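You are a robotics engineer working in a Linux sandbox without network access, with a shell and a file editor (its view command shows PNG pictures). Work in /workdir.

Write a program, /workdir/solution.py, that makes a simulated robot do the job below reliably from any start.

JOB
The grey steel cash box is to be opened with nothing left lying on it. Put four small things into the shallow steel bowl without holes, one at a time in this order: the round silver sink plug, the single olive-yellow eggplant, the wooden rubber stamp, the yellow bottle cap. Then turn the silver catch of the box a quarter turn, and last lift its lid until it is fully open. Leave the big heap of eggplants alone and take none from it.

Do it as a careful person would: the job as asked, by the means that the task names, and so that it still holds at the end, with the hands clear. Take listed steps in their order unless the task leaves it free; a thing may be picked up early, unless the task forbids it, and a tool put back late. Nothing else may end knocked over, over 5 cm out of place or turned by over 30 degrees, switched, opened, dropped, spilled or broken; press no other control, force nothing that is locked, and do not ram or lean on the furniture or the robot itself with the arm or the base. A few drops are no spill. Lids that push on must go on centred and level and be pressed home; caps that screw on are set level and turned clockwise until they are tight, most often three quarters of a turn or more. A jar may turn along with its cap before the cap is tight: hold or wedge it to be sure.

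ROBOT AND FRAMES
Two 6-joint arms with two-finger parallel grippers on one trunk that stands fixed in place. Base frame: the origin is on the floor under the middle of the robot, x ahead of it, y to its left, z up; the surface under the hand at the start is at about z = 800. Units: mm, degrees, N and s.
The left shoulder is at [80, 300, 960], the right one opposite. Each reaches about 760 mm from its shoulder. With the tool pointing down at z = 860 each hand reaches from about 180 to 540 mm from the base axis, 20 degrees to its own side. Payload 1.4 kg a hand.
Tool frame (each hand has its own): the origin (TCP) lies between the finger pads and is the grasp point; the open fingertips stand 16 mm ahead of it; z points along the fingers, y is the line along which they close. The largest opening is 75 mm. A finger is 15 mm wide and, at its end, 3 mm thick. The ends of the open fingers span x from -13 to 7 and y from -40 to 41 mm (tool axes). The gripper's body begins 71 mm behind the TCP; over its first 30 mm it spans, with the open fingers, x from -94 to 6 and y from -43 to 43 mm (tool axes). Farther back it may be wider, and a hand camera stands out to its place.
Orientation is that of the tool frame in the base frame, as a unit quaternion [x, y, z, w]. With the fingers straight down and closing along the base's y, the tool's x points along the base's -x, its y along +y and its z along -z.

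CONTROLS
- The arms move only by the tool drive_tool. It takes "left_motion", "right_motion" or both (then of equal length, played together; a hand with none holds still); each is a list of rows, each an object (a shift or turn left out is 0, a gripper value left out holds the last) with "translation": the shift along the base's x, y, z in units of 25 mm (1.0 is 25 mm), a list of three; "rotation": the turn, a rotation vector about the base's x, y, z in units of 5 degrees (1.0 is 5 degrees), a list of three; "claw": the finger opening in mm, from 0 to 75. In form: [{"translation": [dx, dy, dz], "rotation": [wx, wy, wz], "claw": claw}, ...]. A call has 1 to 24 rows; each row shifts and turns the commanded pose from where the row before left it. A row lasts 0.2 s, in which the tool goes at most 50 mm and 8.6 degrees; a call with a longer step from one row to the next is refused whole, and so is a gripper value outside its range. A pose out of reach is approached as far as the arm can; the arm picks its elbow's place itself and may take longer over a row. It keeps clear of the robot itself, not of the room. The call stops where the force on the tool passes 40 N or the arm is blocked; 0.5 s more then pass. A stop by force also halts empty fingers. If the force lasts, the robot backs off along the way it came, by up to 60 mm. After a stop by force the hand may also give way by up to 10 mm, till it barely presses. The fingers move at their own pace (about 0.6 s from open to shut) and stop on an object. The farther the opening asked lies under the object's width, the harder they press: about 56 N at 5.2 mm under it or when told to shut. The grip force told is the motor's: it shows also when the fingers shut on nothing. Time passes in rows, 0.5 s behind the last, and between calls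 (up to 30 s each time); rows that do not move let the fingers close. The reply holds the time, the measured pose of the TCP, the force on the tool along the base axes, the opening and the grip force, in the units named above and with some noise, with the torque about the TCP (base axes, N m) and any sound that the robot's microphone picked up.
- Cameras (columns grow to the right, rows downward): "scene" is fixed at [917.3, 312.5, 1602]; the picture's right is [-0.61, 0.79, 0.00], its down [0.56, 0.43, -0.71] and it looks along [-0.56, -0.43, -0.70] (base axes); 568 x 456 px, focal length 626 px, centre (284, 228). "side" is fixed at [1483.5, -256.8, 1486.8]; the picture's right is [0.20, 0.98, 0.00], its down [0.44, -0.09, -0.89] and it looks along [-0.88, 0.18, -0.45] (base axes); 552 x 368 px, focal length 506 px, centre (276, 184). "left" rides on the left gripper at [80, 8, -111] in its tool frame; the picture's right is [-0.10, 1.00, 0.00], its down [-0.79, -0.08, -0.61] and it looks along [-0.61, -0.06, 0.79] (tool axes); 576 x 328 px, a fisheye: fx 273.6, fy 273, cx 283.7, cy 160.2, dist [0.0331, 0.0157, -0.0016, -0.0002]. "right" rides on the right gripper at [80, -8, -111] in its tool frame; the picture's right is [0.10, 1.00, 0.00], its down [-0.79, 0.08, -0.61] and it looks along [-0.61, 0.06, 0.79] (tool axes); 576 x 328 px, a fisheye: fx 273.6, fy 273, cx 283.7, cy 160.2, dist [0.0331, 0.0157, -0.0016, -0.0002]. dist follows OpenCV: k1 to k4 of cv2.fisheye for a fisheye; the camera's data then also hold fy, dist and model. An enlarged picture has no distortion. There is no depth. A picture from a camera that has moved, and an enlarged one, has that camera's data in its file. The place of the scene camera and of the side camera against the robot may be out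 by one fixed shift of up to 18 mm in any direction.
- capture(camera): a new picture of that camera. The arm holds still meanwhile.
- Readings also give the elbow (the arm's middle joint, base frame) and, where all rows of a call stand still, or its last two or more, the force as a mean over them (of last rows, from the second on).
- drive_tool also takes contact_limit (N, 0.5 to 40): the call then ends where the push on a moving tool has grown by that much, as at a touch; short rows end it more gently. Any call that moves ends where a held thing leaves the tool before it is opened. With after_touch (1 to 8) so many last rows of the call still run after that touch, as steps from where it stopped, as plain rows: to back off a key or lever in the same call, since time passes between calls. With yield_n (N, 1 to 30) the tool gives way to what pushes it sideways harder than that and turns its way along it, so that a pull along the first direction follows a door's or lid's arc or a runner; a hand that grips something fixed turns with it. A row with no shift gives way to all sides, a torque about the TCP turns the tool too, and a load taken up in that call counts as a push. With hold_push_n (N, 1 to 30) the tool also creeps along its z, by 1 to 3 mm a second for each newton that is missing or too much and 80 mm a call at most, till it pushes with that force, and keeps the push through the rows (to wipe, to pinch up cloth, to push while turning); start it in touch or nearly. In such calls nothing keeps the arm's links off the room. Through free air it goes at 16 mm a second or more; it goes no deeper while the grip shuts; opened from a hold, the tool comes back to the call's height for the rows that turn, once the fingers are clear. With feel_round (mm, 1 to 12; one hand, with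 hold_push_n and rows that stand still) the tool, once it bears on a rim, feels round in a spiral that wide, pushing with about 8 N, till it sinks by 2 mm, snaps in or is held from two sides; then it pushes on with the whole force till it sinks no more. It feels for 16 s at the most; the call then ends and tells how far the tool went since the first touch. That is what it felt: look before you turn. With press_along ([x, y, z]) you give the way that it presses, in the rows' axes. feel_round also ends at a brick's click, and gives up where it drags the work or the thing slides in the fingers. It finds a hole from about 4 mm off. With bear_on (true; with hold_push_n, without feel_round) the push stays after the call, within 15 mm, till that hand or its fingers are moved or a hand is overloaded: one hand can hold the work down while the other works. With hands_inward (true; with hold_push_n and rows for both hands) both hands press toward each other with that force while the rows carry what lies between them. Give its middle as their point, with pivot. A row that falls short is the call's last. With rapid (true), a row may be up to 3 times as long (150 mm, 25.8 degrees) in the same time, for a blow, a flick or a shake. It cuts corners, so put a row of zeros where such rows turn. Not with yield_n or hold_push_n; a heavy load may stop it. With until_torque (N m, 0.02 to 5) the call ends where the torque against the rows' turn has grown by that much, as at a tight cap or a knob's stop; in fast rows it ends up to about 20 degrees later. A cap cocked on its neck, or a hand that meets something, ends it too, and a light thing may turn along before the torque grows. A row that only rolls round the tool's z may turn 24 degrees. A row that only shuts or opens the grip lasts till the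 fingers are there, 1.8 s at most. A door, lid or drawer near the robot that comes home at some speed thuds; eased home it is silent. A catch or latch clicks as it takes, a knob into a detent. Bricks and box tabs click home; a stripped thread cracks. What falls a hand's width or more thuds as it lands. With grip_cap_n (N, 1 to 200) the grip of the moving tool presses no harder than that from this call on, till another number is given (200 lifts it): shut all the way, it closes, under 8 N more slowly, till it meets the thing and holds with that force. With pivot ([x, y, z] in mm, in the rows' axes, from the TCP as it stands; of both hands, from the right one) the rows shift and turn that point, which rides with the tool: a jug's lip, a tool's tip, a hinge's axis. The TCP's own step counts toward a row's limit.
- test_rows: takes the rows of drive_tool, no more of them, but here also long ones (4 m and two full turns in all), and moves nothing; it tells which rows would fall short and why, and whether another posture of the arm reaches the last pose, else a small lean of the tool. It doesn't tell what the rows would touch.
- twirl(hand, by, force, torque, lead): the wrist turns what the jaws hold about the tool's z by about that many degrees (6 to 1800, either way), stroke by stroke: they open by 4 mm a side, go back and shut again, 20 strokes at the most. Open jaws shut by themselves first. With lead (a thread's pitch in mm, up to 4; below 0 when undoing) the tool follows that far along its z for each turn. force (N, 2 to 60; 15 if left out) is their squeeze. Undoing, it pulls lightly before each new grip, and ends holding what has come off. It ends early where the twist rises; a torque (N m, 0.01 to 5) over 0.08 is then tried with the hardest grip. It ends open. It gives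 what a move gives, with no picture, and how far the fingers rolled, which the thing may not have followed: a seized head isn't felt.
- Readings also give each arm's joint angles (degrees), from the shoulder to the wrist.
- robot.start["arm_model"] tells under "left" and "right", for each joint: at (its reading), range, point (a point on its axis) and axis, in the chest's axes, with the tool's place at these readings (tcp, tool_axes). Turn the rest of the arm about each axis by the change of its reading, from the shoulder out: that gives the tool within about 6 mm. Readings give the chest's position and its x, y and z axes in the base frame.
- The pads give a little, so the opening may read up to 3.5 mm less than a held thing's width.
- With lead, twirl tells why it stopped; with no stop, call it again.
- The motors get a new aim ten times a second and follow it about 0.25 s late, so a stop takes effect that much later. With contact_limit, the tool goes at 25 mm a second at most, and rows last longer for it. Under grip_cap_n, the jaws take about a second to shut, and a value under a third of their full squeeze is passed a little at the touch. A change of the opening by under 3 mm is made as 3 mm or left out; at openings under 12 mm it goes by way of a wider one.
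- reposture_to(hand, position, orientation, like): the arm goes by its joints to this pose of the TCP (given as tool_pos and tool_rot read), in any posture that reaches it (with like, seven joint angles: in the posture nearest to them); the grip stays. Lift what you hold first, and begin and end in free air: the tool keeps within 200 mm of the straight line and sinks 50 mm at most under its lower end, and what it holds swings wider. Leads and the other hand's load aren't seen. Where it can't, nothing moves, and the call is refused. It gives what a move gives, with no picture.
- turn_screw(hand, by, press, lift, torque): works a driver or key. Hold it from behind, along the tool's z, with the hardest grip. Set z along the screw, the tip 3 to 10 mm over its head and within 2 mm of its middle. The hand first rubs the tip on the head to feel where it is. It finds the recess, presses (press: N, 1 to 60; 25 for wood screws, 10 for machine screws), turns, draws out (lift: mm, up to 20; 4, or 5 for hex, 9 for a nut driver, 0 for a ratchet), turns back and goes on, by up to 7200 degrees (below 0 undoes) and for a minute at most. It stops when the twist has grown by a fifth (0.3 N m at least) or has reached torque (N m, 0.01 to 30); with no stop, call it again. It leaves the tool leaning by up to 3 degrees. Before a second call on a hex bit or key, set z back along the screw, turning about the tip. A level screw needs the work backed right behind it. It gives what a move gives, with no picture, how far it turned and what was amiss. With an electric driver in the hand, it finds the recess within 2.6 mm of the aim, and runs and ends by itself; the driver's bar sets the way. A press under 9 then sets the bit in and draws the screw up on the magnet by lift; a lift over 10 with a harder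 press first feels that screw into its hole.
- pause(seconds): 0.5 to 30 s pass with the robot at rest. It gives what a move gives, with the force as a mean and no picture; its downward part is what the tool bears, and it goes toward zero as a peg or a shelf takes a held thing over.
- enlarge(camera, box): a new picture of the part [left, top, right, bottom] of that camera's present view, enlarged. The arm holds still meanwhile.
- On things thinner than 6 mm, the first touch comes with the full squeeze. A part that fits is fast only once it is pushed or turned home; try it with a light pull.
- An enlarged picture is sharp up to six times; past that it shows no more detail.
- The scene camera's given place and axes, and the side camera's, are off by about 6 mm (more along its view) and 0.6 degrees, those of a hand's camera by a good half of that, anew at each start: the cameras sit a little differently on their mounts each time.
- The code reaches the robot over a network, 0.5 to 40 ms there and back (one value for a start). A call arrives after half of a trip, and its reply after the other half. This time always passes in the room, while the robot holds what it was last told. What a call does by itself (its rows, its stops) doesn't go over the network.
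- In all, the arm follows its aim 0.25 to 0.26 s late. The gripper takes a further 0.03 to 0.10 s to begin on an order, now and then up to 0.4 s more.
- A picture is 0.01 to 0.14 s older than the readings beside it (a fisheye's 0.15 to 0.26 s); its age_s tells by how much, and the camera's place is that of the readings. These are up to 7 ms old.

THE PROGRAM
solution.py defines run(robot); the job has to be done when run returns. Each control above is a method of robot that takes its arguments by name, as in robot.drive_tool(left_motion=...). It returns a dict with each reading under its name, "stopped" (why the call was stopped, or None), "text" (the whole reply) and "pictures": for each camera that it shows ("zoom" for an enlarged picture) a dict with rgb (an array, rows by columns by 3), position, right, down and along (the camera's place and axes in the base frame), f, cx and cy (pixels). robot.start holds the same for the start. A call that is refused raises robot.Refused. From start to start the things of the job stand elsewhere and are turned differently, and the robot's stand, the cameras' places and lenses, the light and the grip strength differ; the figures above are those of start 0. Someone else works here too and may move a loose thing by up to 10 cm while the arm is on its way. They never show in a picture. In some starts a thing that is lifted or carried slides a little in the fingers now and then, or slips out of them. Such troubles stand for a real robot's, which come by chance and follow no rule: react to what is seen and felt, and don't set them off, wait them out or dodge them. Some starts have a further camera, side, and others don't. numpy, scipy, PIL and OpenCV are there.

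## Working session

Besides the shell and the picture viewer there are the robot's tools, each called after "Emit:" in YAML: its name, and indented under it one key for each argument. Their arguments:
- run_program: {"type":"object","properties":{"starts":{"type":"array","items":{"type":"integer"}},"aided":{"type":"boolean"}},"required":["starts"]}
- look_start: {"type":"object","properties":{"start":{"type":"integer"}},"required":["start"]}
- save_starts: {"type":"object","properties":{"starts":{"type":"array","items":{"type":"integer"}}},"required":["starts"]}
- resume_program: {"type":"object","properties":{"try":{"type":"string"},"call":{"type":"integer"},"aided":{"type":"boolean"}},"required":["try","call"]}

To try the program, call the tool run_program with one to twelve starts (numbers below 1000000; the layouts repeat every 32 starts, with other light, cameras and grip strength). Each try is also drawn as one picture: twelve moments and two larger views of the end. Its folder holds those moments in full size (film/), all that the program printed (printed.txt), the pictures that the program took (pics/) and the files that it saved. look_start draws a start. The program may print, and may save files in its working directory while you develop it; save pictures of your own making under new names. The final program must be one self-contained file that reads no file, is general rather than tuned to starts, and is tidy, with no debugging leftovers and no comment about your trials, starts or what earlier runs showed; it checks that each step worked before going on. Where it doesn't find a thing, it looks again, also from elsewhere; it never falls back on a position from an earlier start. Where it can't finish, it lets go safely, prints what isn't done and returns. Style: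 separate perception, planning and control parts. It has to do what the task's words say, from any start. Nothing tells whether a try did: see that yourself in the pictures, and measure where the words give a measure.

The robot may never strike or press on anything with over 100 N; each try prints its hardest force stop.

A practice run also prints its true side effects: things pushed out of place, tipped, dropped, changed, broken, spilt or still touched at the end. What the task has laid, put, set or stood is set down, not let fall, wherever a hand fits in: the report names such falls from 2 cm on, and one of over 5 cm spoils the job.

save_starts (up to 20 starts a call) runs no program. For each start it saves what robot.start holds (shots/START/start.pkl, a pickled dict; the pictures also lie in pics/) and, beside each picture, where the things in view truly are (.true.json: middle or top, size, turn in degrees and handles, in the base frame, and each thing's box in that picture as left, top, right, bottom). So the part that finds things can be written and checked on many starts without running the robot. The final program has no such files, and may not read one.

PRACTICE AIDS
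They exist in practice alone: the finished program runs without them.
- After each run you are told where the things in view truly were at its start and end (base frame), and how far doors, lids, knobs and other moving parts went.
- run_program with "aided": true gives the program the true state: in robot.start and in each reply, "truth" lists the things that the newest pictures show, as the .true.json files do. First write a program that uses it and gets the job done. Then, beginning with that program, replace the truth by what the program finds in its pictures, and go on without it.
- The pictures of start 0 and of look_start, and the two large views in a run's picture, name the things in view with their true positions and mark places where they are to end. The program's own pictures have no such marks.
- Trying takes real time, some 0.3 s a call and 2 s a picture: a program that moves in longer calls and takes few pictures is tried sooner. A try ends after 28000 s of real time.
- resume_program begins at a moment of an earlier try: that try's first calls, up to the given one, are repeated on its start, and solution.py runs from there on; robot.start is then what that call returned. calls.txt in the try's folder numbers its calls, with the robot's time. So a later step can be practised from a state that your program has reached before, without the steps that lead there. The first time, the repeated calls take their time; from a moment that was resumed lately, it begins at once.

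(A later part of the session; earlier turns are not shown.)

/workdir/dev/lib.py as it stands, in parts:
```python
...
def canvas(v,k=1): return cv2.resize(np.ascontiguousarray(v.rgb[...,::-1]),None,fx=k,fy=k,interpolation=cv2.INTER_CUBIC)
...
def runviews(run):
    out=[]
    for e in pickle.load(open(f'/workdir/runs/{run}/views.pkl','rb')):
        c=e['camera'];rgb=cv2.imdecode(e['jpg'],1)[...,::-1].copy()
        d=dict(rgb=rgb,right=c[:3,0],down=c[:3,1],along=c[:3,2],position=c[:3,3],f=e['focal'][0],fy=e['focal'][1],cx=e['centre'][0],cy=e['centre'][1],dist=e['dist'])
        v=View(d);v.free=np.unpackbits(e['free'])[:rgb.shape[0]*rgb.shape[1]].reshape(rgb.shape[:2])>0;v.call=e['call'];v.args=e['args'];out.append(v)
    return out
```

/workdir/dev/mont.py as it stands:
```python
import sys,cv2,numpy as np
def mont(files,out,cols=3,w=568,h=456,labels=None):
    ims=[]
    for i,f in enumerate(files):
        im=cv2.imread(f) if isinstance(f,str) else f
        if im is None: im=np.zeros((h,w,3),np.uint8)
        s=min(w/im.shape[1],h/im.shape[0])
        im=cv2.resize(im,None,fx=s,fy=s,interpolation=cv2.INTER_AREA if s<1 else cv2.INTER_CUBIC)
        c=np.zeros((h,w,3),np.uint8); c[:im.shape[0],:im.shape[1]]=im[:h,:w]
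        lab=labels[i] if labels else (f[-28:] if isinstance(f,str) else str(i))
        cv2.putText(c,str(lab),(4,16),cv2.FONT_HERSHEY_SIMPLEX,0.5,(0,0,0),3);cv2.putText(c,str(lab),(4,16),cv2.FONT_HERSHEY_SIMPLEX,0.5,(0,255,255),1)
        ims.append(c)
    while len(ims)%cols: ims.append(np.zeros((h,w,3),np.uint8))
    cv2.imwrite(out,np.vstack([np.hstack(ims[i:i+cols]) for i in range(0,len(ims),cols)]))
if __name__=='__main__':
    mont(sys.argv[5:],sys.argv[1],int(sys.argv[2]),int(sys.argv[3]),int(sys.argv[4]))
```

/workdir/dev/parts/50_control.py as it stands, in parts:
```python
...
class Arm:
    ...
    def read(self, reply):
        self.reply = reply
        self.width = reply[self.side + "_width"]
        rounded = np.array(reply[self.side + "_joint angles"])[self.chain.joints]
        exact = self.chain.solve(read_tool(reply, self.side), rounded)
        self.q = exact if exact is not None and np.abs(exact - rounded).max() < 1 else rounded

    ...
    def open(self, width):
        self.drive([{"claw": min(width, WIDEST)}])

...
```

Emit:
run_program:
  starts: [131,133,135,137,139,141,143,145,147,149,151,153]
  aided: true

```text
start 131: the program ran to its end; ended at 342 s after 179 calls; force stops 0; side effects: none; picture: runs/016_start131/film.png
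truly, at the start (base frame, mm): plug middle [497.0, -18.0, 880.0], turned -90.0 degrees; scale bowl middle [520.0, -232.0, 822.0], turned -89.0 degrees; eggplant middle [487.0, 96.0, 894.0], turned -121.0 degrees; rubber stamp middle [555.0, 52.0, 906.0], turned -120.0 degrees; lid middle [442.0, 46.0, 873.0], turned -90.0 degrees; cash box catch middle [507.0, -68.0, 873.0], turned to 0.0 degrees (shut 0.0, open 90.0); cash box lid middle [489.0, 28.0, 865.0], turned to -0.0 degrees (shut 0.0, open 100.0); cash box middle [487.0, 24.0, 834.0], turned -120.0 degrees
truly, at the end (base frame, mm): plug middle [509.0, -210.0, 817.0], turned -100.0 degrees; scale bowl middle [519.0, -233.0, 822.0], turned -89.0 degrees; eggplant middle [572.0, -254.0, 819.0], turned -175.0 degrees; rubber stamp middle [532.0, -269.0, 843.0], turned -146.0 degrees; lid middle [472.0, -257.0, 813.0], turned -124.0 degrees; cash box catch middle [497.0, -71.0, 873.0], turned to 90.0 degrees (shut 0.0, open 90.0); cash box lid middle [536.0, 109.0, 940.0], turned to 100.0 degrees (shut 0.0, open 100.0)
truly, parts that move: cash box catch turns from 0 (shut) to 90 (open) degrees: 0 at the start, 0 to 90 on the way, 90 at the end; cash box lid turns from 0 (shut) to 100 (open) degrees: -0 at the start, -0 to 100 on the way, 100 at the end
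The job is done.

start 133: the program ran to its end; ended at 16 s after 16 calls; force stops 0; side effects: none; picture: runs/016_start133/film.png
truly, at the start (base frame, mm): plug middle [497.0, 32.0, 880.0], turned -90.0 degrees; scale bowl middle [589.0, -222.0, 822.0], turned -175.0 degrees; eggplant middle [487.0, 146.0, 894.0], turned -121.0 degrees; rubber stamp middle [555.0, 102.0, 906.0], turned -120.0 degrees; lid middle [442.0, 96.0, 873.0], turned -90.0 degrees; cash box catch middle [507.0, -18.0, 873.0], turned to 0.0 degrees (shut 0.0, open 90.0); cash box lid middle [489.0, 78.0, 865.0], turned to -0.0 degrees (shut 0.0, open 100.0); cash box middle [487.0, 74.0, 834.0], turned -120.0 degrees
truly, at the end (base frame, mm): plug middle [497.0, 32.0, 880.0], turned -90.0 degrees; scale bowl middle [589.0, -222.0, 822.0], turned -175.0 degrees; eggplant middle [487.0, 146.0, 894.0], turned -121.0 degrees; rubber stamp middle [555.0, 102.0, 906.0], turned -120.0 degrees; lid middle [442.0, 96.0, 873.0], turned -90.0 degrees; cash box catch middle [507.0, -18.0, 873.0], turned to 0.0 degrees (shut 0.0, open 90.0); cash box lid middle [489.0, 78.0, 865.0], turned to -0.0 degrees (shut 0.0, open 100.0); dotted cloth middle [631.0, -702.0, 837.0], its own corners [[496.0, -572.0, 801.0], [511.0, -817.0, 801.0], [758.0, -837.0, 801.0], [758.0, -560.0, 801.0]], 55% lying open
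truly, parts that move: cash box catch turns from 0 (shut) to 90 (open) degrees: 0 at the start, 0 to 0 on the way, 0 at the end; cash box lid turns from 0 (shut) to 100 (open) degrees: -0 at the start, -0 to -0 on the way, -0 at the end
Trouble: no fixed camera shows the box and the bowl.
Trouble: no fixed camera shows the box and the bowl.
Trouble: no fixed camera shows the box and the bowl.
Not done: put the plug in the bowl; put the eggplant in the bowl; put the stamp in the bowl; put the cap in the bowl; turn the catch; open the lid.

start 135: the program ran to its end; ended at 344 s after 177 calls; force stops 0; side effects: none; picture: runs/016_start135/film.png
truly, at the start (base frame, mm): plug middle [397.0, -18.0, 880.0], turned -90.0 degrees; scale bowl middle [453.0, -220.0, 822.0], turned -85.0 degrees; eggplant middle [387.0, 96.0, 894.0], turned -121.0 degrees; rubber stamp middle [455.0, 52.0, 906.0], turned -120.0 degrees; lid middle [342.0, 46.0, 873.0], turned -90.0 degrees; cash box catch middle [407.0, -68.0, 873.0], turned to 0.0 degrees (shut 0.0, open 90.0); cash box lid middle [389.0, 28.0, 865.0], turned to -0.0 degrees (shut 0.0, open 100.0); cash box middle [387.0, 24.0, 834.0], turned -120.0 degrees; weathered board middle [748.0, -477.0, 808.0], turned -95.0 degrees; clear bag middle [808.0, 189.0, 854.0], its own corners [[663.0, 210.0, 856.0], [692.0, 102.0, 857.0], [951.0, 168.0, 854.0], [922.0, 273.0, 838.0]], 99% lying open; clear bag middle [810.0, 150.0, 860.0], its own corners [[705.0, 242.0, 854.0], [668.0, 144.0, 858.0], [919.0, 61.0, 864.0], [948.0, 167.0, 861.0]], 95% lying open; cardboard box middle [816.0, 153.0, 868.0], turned -90.0 degrees
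truly, at the end (base frame, mm): plug middle [440.0, -198.0, 817.0], turned -103.0 degrees; scale bowl middle [453.0, -222.0, 822.0], turned -84.0 degrees; eggplant middle [508.0, -237.0, 818.0], turned 179.0 degrees; rubber stamp middle [471.0, -257.0, 843.0], turned -149.0 degrees; lid middle [410.0, -244.0, 810.0], turned -133.0 degrees; cash box catch middle [396.0, -70.0, 873.0], turned to 90.0 degrees (shut 0.0, open 90.0); cash box lid middle [437.0, 109.0, 940.0], turned to 100.0 degrees (shut 0.0, open 100.0); dotted cloth middle [531.0, -752.0, 837.0], its own corners [[396.0, -622.0, 801.0], [411.0, -867.0, 801.0], [658.0, -887.0, 801.0], [658.0, -610.0, 801.0]], 55% lying open
truly, parts that move: cash box catch turns from 0 (shut) to 90 (open) degrees: 0 at the start, 0 to 90 on the way, 90 at the end; cash box lid turns from 0 (shut) to 100 (open) degrees: -0 at the start, -0 to 100 on the way, 100 at the end
The job is done.

start 137: the program ran to its end; ended at 387 s after 196 calls; force stops 0; side effects: none; picture: runs/016_start137/film.png
truly, at the start (base frame, mm): plug middle [397.0, 32.0, 880.0], turned -90.0 degrees; scale bowl middle [486.0, -210.0, 822.0], turned -18.0 degrees; eggplant middle [387.0, 146.0, 894.0], turned -121.0 degrees; rubber stamp middle [455.0, 102.0, 906.0], turned -120.0 degrees; lid middle [342.0, 96.0, 873.0], turned -90.0 degrees; cash box catch middle [407.0, -18.0, 873.0], turned to 0.0 degrees (shut 0.0, open 90.0); cash box lid middle [389.0, 78.0, 865.0], turned to -0.0 degrees (shut 0.0, open 100.0); cash box middle [387.0, 74.0, 834.0], turned -120.0 degrees; weathered board middle [748.0, -427.0, 808.0], turned -95.0 degrees; clear bag middle [808.0, 239.0, 854.0], its own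 corners [[663.0, 260.0, 856.0], [692.0, 152.0, 857.0], [951.0, 218.0, 854.0], [922.0, 323.0, 838.0]], 99% lying open; clear bag middle [810.0, 200.0, 860.0], its own corners [[705.0, 292.0, 854.0], [668.0, 194.0, 858.0], [919.0, 111.0, 864.0], [948.0, 217.0, 861.0]], 95% lying open; dotted cloth middle [531.0, -702.0, 837.0], its own corners [[396.0, -572.0, 801.0], [411.0, -817.0, 801.0], [658.0, -837.0, 801.0], [658.0, -560.0, 801.0]], 55% lying open; cardboard box middle [816.0, 203.0, 868.0], turned -90.0 degrees; welded bag block middle [821.0, 183.0, 818.0], turned -90.0 degrees; welded bag block middle [825.0, 185.0, 842.0], turned -88.0 degrees
truly, at the end (base frame, mm): plug middle [476.0, -186.0, 817.0], turned -111.0 degrees; scale bowl middle [486.0, -210.0, 822.0], turned -19.0 degrees; eggplant middle [525.0, -195.0, 831.0], turned -164.0 degrees; rubber stamp middle [511.0, -241.0, 843.0], turned -152.0 degrees; lid middle [441.0, -229.0, 810.0], turned -94.0 degrees; cash box catch middle [399.0, -20.0, 873.0], turned to 90.0 degrees (shut 0.0, open 90.0); cash box lid middle [438.0, 160.0, 940.0], turned to 100.0 degrees (shut 0.0, open 100.0); dotted cloth middle [531.0, -702.0, 837.0], its own corners [[396.0, -572.0, 801.0], [411.0, -817.0, 801.0], [658.0, -837.0, 801.0], [658.0, -560.0, 801.0]], 55% lying open
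truly, parts that move: cash box catch turns from 0 (shut) to 90 (open) degrees: 0 at the start, 0 to 90 on the way, 90 at the end; cash box lid turns from 0 (shut) to 100 (open) degrees: -0 at the start, -0 to 100 on the way, 100 at the end
The job is done.

start 139: the program ran to its end; ended at 339 s after 175 calls; force stops 0; side effects: none; picture: runs/016_start139/film.png
truly, at the start (base frame, mm): plug middle [447.0, 32.0, 880.0], turned -90.0 degrees; scale bowl middle [507.0, -193.0, 822.0], turned -109.0 degrees; eggplant middle [437.0, 146.0, 894.0], turned -121.0 degrees; rubber stamp middle [505.0, 102.0, 906.0], turned -120.0 degrees; lid middle [392.0, 96.0, 873.0], turned -90.0 degrees; cash box catch middle [457.0, -18.0, 873.0], turned to 0.0 degrees (shut 0.0, open 90.0); cash box lid middle [439.0, 78.0, 865.0], turned to -0.0 degrees (shut 0.0, open 100.0); cash box middle [437.0, 74.0, 834.0], turned -120.0 degrees; weathered board middle [798.0, -427.0, 808.0], turned -95.0 degrees; dotted cloth middle [581.0, -702.0, 837.0], its own corners [[446.0, -572.0, 801.0], [461.0, -817.0, 801.0], [708.0, -837.0, 801.0], [708.0, -560.0, 801.0]], 55% lying open
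truly, at the end (base frame, mm): plug middle [492.0, -171.0, 817.0], turned -103.0 degrees; scale bowl middle [505.0, -193.0, 822.0], turned -109.0 degrees; eggplant middle [538.0, -181.0, 830.0], turned -163.0 degrees; rubber stamp middle [523.0, -231.0, 843.0], turned -150.0 degrees; lid middle [458.0, -214.0, 812.0], turned -87.0 degrees; cash box catch middle [446.0, -20.0, 873.0], turned to 90.0 degrees (shut 0.0, open 90.0); cash box lid middle [487.0, 160.0, 940.0], turned to 100.0 degrees (shut 0.0, open 100.0); dotted cloth middle [581.0, -702.0, 837.0], its own corners [[446.0, -572.0, 801.0], [461.0, -817.0, 801.0], [708.0, -837.0, 801.0], [708.0, -560.0, 801.0]], 55% lying open
truly, parts that move: cash box catch turns from 0 (shut) to 90 (open) degrees: 0 at the start, 0 to 90 on the way, 90 at the end; cash box lid turns from 0 (shut) to 100 (open) degrees: -0 at the start, -0 to 100 on the way, 100 at the end
The job is done.

start 141: the program ran to its end; ended at 349 s after 179 calls; force stops 0; side effects: none; picture: runs/016_start141/film.png
truly, at the start (base frame, mm): plug middle [447.0, 32.0, 880.0], turned -90.0 degrees; scale bowl middle [517.0, -204.0, 822.0], turned 31.0 degrees; eggplant middle [437.0, 146.0, 894.0], turned -121.0 degrees; rubber stamp middle [505.0, 102.0, 906.0], turned -120.0 degrees; lid middle [392.0, 96.0, 873.0], turned -90.0 degrees; cash box catch middle [457.0, -18.0, 873.0], turned to 0.0 degrees (shut 0.0, open 90.0); cash box lid middle [439.0, 78.0, 865.0], turned to -0.0 degrees (shut 0.0, open 100.0); cash box middle [437.0, 74.0, 834.0], turned -120.0 degrees; weathered board middle [798.0, -427.0, 808.0], turned -95.0 degrees; dotted cloth middle [581.0, -702.0, 837.0], its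 own corners [[446.0, -572.0, 801.0], [461.0, -817.0, 801.0], [708.0, -837.0, 801.0], [708.0, -560.0, 801.0]], 55% lying open
truly, at the end (base frame, mm): plug middle [506.0, -182.0, 817.0], turned -103.0 degrees; scale bowl middle [517.0, -204.0, 822.0], turned 31.0 degrees; eggplant middle [579.0, -213.0, 824.0], turned -143.0 degrees; rubber stamp middle [528.0, -236.0, 843.0], turned -151.0 degrees; lid middle [472.0, -228.0, 812.0], turned -127.0 degrees; cash box catch middle [446.0, -20.0, 873.0], turned to 90.0 degrees (shut 0.0, open 90.0); cash box lid middle [487.0, 160.0, 940.0], turned to 100.0 degrees (shut 0.0, open 100.0); dotted cloth middle [581.0, -702.0, 837.0], its own corners [[446.0, -572.0, 801.0], [461.0, -817.0, 801.0], [708.0, -837.0, 801.0], [708.0, -560.0, 801.0]], 55% lying open
truly, parts that move: cash box catch turns from 0 (shut) to 90 (open) degrees: 0 at the start, 0 to 90 on the way, 90 at the end; cash box lid turns from 0 (shut) to 100 (open) degrees: -0 at the start, -0 to 100 on the way, 100 at the end
The job is done.

start 143: the program ran to its end; ended at 343 s after 176 calls; force stops 0; side effects: none; picture: runs/016_start143/film.png
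truly, at the start (base frame, mm): plug middle [447.0, -18.0, 880.0], turned -90.0 degrees; scale bowl middle [502.0, -257.0, 822.0], turned 0.0 degrees; eggplant middle [437.0, 96.0, 894.0], turned -121.0 degrees; rubber stamp middle [505.0, 52.0, 906.0], turned -120.0 degrees; lid middle [392.0, 46.0, 873.0], turned -90.0 degrees; cash box catch middle [457.0, -68.0, 873.0], turned to 0.0 degrees (shut 0.0, open 90.0); cash box lid middle [439.0, 28.0, 865.0], turned to -0.0 degrees (shut 0.0, open 100.0); cash box middle [437.0, 24.0, 834.0], turned -120.0 degrees; weathered board middle [798.0, -477.0, 808.0], turned -95.0 degrees
truly, at the end (base frame, mm): plug middle [493.0, -238.0, 817.0], turned -107.0 degrees; scale bowl middle [502.0, -262.0, 822.0], turned -3.0 degrees; eggplant middle [564.0, -267.0, 825.0], turned -157.0 degrees; rubber stamp middle [521.0, -292.0, 843.0], turned -173.0 degrees; lid middle [456.0, -287.0, 813.0], turned -132.0 degrees; cash box catch middle [447.0, -71.0, 873.0], turned to 90.0 degrees (shut 0.0, open 90.0); cash box lid middle [487.0, 109.0, 940.0], turned to 100.0 degrees (shut 0.0, open 100.0); dotted cloth middle [581.0, -752.0, 837.0], its own corners [[446.0, -622.0, 801.0], [461.0, -867.0, 801.0], [708.0, -887.0, 801.0], [708.0, -610.0, 801.0]], 55% lying open
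truly, parts that move: cash box catch turns from 0 (shut) to 90 (open) degrees: 0 at the start, 0 to 90 on the way, 90 at the end; cash box lid turns from 0 (shut) to 100 (open) degrees: -0 at the start, -0 to 100 on the way, 100 at the end
The job is done.

start 145: the program ran to its end; ended at 369 s after 191 calls; force stops 0; side effects: none; picture: runs/016_start145/film.png
truly, at the start (base frame, mm): plug middle [497.0, -18.0, 880.0], turned -90.0 degrees; scale bowl middle [597.0, -266.0, 822.0], turned -173.0 degrees; eggplant middle [487.0, 96.0, 894.0], turned -121.0 degrees; rubber stamp middle [555.0, 52.0, 906.0], turned -120.0 degrees; lid middle [442.0, 46.0, 873.0], turned -90.0 degrees; cash box catch middle [507.0, -68.0, 873.0], turned to 0.0 degrees (shut 0.0, open 90.0); cash box lid middle [489.0, 28.0, 865.0], turned to -0.0 degrees (shut 0.0, open 100.0); cash box middle [487.0, 24.0, 834.0], turned -120.0 degrees
truly, at the end (base frame, mm): plug middle [584.0, -237.0, 817.0], turned -104.0 degrees; scale bowl middle [597.0, -266.0, 822.0], turned -173.0 degrees; eggplant middle [634.0, -257.0, 831.0], turned -160.0 degrees; rubber stamp middle [610.0, -295.0, 843.0], turned -171.0 degrees; lid middle [542.0, -275.0, 814.0], turned -87.0 degrees; cash box catch middle [497.0, -71.0, 873.0], turned to 90.0 degrees (shut 0.0, open 90.0); cash box lid middle [536.0, 109.0, 940.0], turned to 100.0 degrees (shut 0.0, open 100.0)
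truly, parts that move: cash box catch turns from 0 (shut) to 90 (open) degrees: 0 at the start, 0 to 90 on the way, 90 at the end; cash box lid turns from 0 (shut) to 100 (open) degrees: -0 at the start, -0 to 100 on the way, 100 at the end
The job is done.

start 147: the program ran to its end; ended at 322 s after 164 calls; force stops 0; side effects: none; picture: runs/016_start147/film.png
truly, at the start (base frame, mm): plug middle [397.0, 32.0, 880.0], turned -90.0 degrees; scale bowl middle [477.0, -192.0, 822.0], turned -162.0 degrees; eggplant middle [387.0, 146.0, 894.0], turned -121.0 degrees; rubber stamp middle [455.0, 102.0, 906.0], turned -120.0 degrees; lid middle [342.0, 96.0, 873.0], turned -90.0 degrees; cash box catch middle [407.0, -18.0, 873.0], turned to 0.0 degrees (shut 0.0, open 90.0); cash box lid middle [389.0, 78.0, 865.0], turned to -0.0 degrees (shut 0.0, open 100.0); cash box middle [387.0, 74.0, 834.0], turned -120.0 degrees; weathered board middle [748.0, -427.0, 808.0], turned -95.0 degrees; clear bag middle [808.0, 239.0, 854.0], its own corners [[663.0, 260.0, 856.0], [692.0, 152.0, 857.0], [951.0, 218.0, 854.0], [922.0, 323.0, 838.0]], 99% lying open; dotted cloth middle [531.0, -702.0, 837.0], its own corners [[396.0, -572.0, 801.0], [411.0, -817.0, 801.0], [658.0, -837.0, 801.0], [658.0, -560.0, 801.0]], 55% lying open; clear bag middle [810.0, 200.0, 860.0], its own corners [[705.0, 292.0, 854.0], [668.0, 194.0, 858.0], [919.0, 111.0, 864.0], [948.0, 217.0, 861.0]], 95% lying open; cardboard box middle [816.0, 203.0, 868.0], turned -90.0 degrees; welded bag block middle [825.0, 185.0, 842.0], turned -88.0 degrees
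truly, at the end (base frame, mm): plug middle [464.0, -168.0, 817.0], turned -108.0 degrees; scale bowl middle [476.0, -193.0, 822.0], turned -164.0 degrees; eggplant middle [512.0, -180.0, 831.0], turned -163.0 degrees; rubber stamp middle [495.0, -230.0, 843.0], turned -153.0 degrees; lid middle [429.0, -217.0, 813.0], turned -92.0 degrees; cash box catch middle [396.0, -21.0, 873.0], turned to 90.0 degrees (shut 0.0, open 90.0); cash box lid middle [436.0, 159.0, 940.0], turned to 100.0 degrees (shut 0.0, open 100.0); dotted cloth middle [531.0, -702.0, 837.0], its own corners [[396.0, -572.0, 801.0], [411.0, -817.0, 801.0], [658.0, -837.0, 801.0], [658.0, -560.0, 801.0]], 55% lying open
truly, parts that move: cash box catch turns from 0 (shut) to 90 (open) degrees: 0 at the start, 0 to 90 on the way, 90 at the end; cash box lid turns from 0 (shut) to 100 (open) degrees: -0 at the start, -0 to 100 on the way, 100 at the end
The job is done.

start 149: the program ran to its end; ended at 352 s after 182 calls; force stops 0; side effects: none; picture: runs/016_start149/film.png
truly, at the start (base frame, mm): plug middle [447.0, 32.0, 880.0], turned -90.0 degrees; scale bowl middle [545.0, -207.0, 822.0], turned -105.0 degrees; eggplant middle [437.0, 146.0, 894.0], turned -121.0 degrees; rubber stamp middle [505.0, 102.0, 906.0], turned -120.0 degrees; lid middle [392.0, 96.0, 873.0], turned -90.0 degrees; cash box catch middle [457.0, -18.0, 873.0], turned to 0.0 degrees (shut 0.0, open 90.0); cash box lid middle [439.0, 78.0, 865.0], turned to -0.0 degrees (shut 0.0, open 100.0); cash box middle [437.0, 74.0, 834.0], turned -120.0 degrees; weathered board middle [798.0, -427.0, 808.0], turned -95.0 degrees; dotted cloth middle [581.0, -702.0, 837.0], its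 own corners [[446.0, -572.0, 801.0], [461.0, -817.0, 801.0], [708.0, -837.0, 801.0], [708.0, -560.0, 801.0]], 55% lying open
truly, at the end (base frame, mm): plug middle [535.0, -181.0, 817.0], turned -104.0 degrees; scale bowl middle [545.0, -207.0, 822.0], turned -105.0 degrees; eggplant middle [606.0, -205.0, 829.0], turned -160.0 degrees; rubber stamp middle [562.0, -239.0, 843.0], turned -152.0 degrees; lid middle [498.0, -229.0, 813.0], turned -111.0 degrees; cash box catch middle [447.0, -20.0, 873.0], turned to 90.0 degrees (shut 0.0, open 90.0); cash box lid middle [487.0, 159.0, 940.0], turned to 100.0 degrees (shut 0.0, open 100.0); dotted cloth middle [581.0, -702.0, 837.0], its own corners [[446.0, -572.0, 801.0], [461.0, -817.0, 801.0], [708.0, -837.0, 801.0], [708.0, -560.0, 801.0]], 55% lying open
truly, parts that move: cash box catch turns from 0 (shut) to 90 (open) degrees: 0 at the start, 0 to 90 on the way, 90 at the end; cash box lid turns from 0 (shut) to 100 (open) degrees: -0 at the start, -0 to 100 on the way, 100 at the end
The job is done.

start 151: the program ran to its end; ended at 419 s after 216 calls; force stops 0; side effects: none; picture: runs/016_start151/film.png
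truly, at the start (base frame, mm): plug middle [497.0, 32.0, 880.0], turned -90.0 degrees; scale bowl middle [608.0, -180.0, 822.0], turned 10.0 degrees; eggplant middle [487.0, 146.0, 894.0], turned -121.0 degrees; rubber stamp middle [555.0, 102.0, 906.0], turned -120.0 degrees; lid middle [442.0, 96.0, 873.0], turned -90.0 degrees; cash box catch middle [507.0, -18.0, 873.0], turned to 0.0 degrees (shut 0.0, open 90.0); cash box lid middle [489.0, 78.0, 865.0], turned to -0.0 degrees (shut 0.0, open 100.0); cash box middle [487.0, 74.0, 834.0], turned -120.0 degrees
truly, at the end (base frame, mm): plug middle [596.0, -157.0, 817.0], turned -96.0 degrees; scale bowl middle [607.0, -181.0, 822.0], turned 10.0 degrees; eggplant middle [648.0, -171.0, 831.0], turned -156.0 degrees; rubber stamp middle [627.0, -211.0, 843.0], turned -166.0 degrees; lid middle [564.0, -201.0, 810.0], turned -117.0 degrees; cash box catch middle [497.0, -21.0, 873.0], turned to 90.0 degrees (shut 0.0, open 90.0); cash box lid middle [536.0, 159.0, 940.0], turned to 100.0 degrees (shut 0.0, open 100.0); dotted cloth middle [631.0, -702.0, 837.0], its own corners [[496.0, -572.0, 801.0], [511.0, -817.0, 801.0], [758.0, -837.0, 801.0], [758.0, -560.0, 801.0]], 55% lying open
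truly, parts that move: cash box catch turns from 0 (shut) to 90 (open) degrees: 0 at the start, 0 to 90 on the way, 90 at the end; cash box lid turns from 0 (shut) to 100 (open) degrees: -0 at the start, -0 to 100 on the way, 100 at the end
Trouble: the right arm stopped short: stopped in row 6 (right hand): the held thing left the tool; the commanded pose is now the measured one.
The job is done.

start 153: the program ran to its end; ended at 353 s after 180 calls; force stops 0; side effects: none; picture: runs/016_start153/film.png
truly, at the start (base frame, mm): plug middle [447.0, 32.0, 880.0], turned -90.0 degrees; scale bowl middle [554.0, -174.0, 822.0], turned 99.0 degrees; eggplant middle [437.0, 146.0, 894.0], turned -121.0 degrees; rubber stamp middle [505.0, 102.0, 906.0], turned -120.0 degrees; lid middle [392.0, 96.0, 873.0], turned -90.0 degrees; cash box catch middle [457.0, -18.0, 873.0], turned to 0.0 degrees (shut 0.0, open 90.0); cash box lid middle [439.0, 78.0, 865.0], turned to -0.0 degrees (shut 0.0, open 100.0); cash box middle [437.0, 74.0, 834.0], turned -120.0 degrees; weathered board middle [798.0, -427.0, 808.0], turned -95.0 degrees; dotted cloth middle [581.0, -702.0, 837.0], its own corners [[446.0, -572.0, 801.0], [461.0, -817.0, 801.0], [708.0, -837.0, 801.0], [708.0, -560.0, 801.0]], 55% lying open
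truly, at the end (base frame, mm): plug middle [540.0, -148.0, 817.0], turned -132.0 degrees; scale bowl middle [554.0, -174.0, 822.0], turned 99.0 degrees; eggplant middle [595.0, -157.0, 831.0], turned -156.0 degrees; rubber stamp middle [573.0, -204.0, 843.0], turned -147.0 degrees; lid middle [517.0, -206.0, 810.0], turned -126.0 degrees; cash box catch middle [446.0, -20.0, 873.0], turned to 90.0 degrees (shut 0.0, open 90.0); cash box lid middle [487.0, 160.0, 940.0], turned to 100.0 degrees (shut 0.0, open 100.0); dotted cloth middle [581.0, -702.0, 837.0], its own corners [[446.0, -572.0, 801.0], [461.0, -817.0, 801.0], [708.0, -837.0, 801.0], [708.0, -560.0, 801.0]], 55% lying open
truly, parts that move: cash box catch turns from 0 (shut) to 90 (open) degrees: 0 at the start, 0 to 90 on the way, 90 at the end; cash box lid turns from 0 (shut) to 100 (open) degrees: -0 at the start, -0 to 100 on the way, 100 at the end
The job is done.
```

```bash
cd /workdir; cut -c1-150 runs/016_start133/log.txt | head -14; grep -B8 -A3 "stopped\]" runs/016_start151/log.txt | cut -c1-150; python dev/stats.py 016 | grep -E "find_b|first|catch|held.*dz|hover.*score|settle|handbowl"; python - <<'EOF'
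exec(open('/workdir/dev/lib.py').read())
A=runviews('016_start133')
mont([canvas(A[0]),canvas(A[1])],'/workdir/v/a.png',2,700,560,['133 v0','133 v1'])
EOF
```

```text
[0 t0] survey
    find_box v0 [480. -50. 800.] 340.00 => [485.7  84.9 804.5] yaw -120.2 up 1.00 s 0.75
    find_box v1 [485.7  84.9 804.5] 30 => [474.8  94.5 791.9] yaw -119.1 up 1.00 s 0.59
    find_box v2 [480. -50. 800.] 340.00 => [ 679.1 -170.3  800.4] yaw -0.4 up 1.00 s 0.36
    find_box v3 [ 679.1 -170.3  800.4] 30 => [ 685.5 -164.5  802.9] yaw -0.2 up 1.00 s 0.24
>>> Trouble: no fixed camera shows the box and the bowl.
[8 t11] survey
    find_box v4 [480. -50. 800.] 340.00 => [485.7  84.8 804.5] yaw -120.2 up 1.00 s 0.75
    find_box v5 [485.7  84.8 804.5] 30 => [474.7  94.5 791.8] yaw -119.1 up 1.00 s 0.58
    find_box v6 [480. -50. 800.] 340.00 => [ 679.6 -168.9  801.2] yaw -1.1 up 1.00 s 0.36
    find_box v7 [ 679.6 -168.9  801.2] 30 => [ 683.7 -166.4  802. ] yaw -0.1 up 1.00 s 0.23
>>> Trouble: no fixed camera shows the box and the bowl.
[12 t11] survey
    find_box v8 [480. -50. 800.] 340.00 => [485.6  84.8 804.5] yaw -120.1 up 1.00 s 0.75
    fit_thing v14 stamp [553.8 104.5 867. ] (4, 4, 1.50) => [551.3 104.5 868.1] yaw 59.1 up 1.00 s 0.58
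    fit_thing v14 cap [439.4 100.  867. ] (4, 4, 1.50) => [439.7 100.4 866.8] yaw 0.0 up 1.00 s 0.65
    fit_thing v14 eggplant [483.5 153.  867. ] (4, 4, 1.50) => [484.6 153.5 867. ] yaw -0.0 up 1.00 s 0.79
    fit_thing v14 plug [494.9  35.3 867. ] (4, 4, 1.50) => [495.4  36.2 865.6] yaw -0.0 up 1.00 s 0.91
    <= check_things [-0.7  0.3 -0.2]
    open right 45.1 [481.2  30.5 946.6] F [ 0.5 -0.3  1.3]
    settle right [490.3  33.9 894.5] err [ 0.4 -0.6 -1.3] F [-3.9 -2.9 -0.9]
    grip right 19.6 15.9 [491.5  33.8 893.2]
      [stopped] 31 stopped in row 6 (right hand): the held thing left the tool; the commanded pose is now the measured one
>>> Trouble: the right arm stopped short: stopped in row 6 (right hand): the held thing left the tool; the commanded pose is now the measured one.
[32 t49] give_back right
    open right 17.0 [490.7  33.6 919.8] F [ 0.4 -0.3  0.3]
find_bowl  score 22 [0.81 0.84 0.87 0.94 0.95] start139 start145
find_box  score 36 [0.23 0.36 0.74 0.86 0.92] start133 start141
find_catch_angle  score 31 [0.79 0.82 0.84 0.88 0.94] start137 start141
first cap score 11 [0.57 0.59 0.86 0.9  0.92] start141 start143
first eggplant score 11 [0.73 0.73 0.8  0.87 0.87] start145 start143
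first plug score 11 [0.74 0.79 0.85 0.87 0.91] start137 start139
first stamp score 11 [0.67 0.68 0.71 0.82 0.85] start151 start139
grip catch F 20 [28.   28.19 30.3  31.46 32.2 ] start131 start143
grip catch w 20 [3.7  3.7  4.   4.82 5.6 ] start135 start145
handbowl  dxy 44 [0.22 0.84 3.21 4.78 5.3 ] start151 start139
handbowl  dz 44 [-5.8  -4.57 -3.05 -1.51  0.  ] start151 start145
handbowl  score 44 [0.67 0.76 0.84 0.88 0.91] start151 start149
held cap dz 11 [-1.7 -0.7  0.3  0.7  0.8] start151 start137
held eggplant dz 11 [-1.  -0.7  0.3  1.1  1.3] start151 start137
held plug dz 11 [-0.9 -0.8 -0.5  0.   0.4] start145 start147
held stamp dz 11 [0.3 0.3 0.5 1.2 1.4] start131 start137
hover cap score 25 [0.3  0.45 0.65 0.68 0.73] start131 start137
hover eggplant score 22 [0.55 0.58 0.78 0.84 0.87] start151 start147
hover plug score 12 [0.78 0.88 0.9  0.93 0.94] start153 start147
hover stamp score 32 [0.47 0.51 0.58 0.63 0.68] start153 start153
settle left mm 11 [0.5  0.73 0.97 1.51 1.58] start141 start151
settle right mm 120 [0.22 0.6  1.2  2.23 4.78] start135 start135
sight catch hits 74 [ 43.   60.3  99.5 126.7 132. ] start137 start145
sight catch mm 74 [0.32 0.72 2.01 3.3  5.66] start141 start131
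sight catch share 74 [0.52 0.57 0.73 0.83 0.86] start151 start143
```

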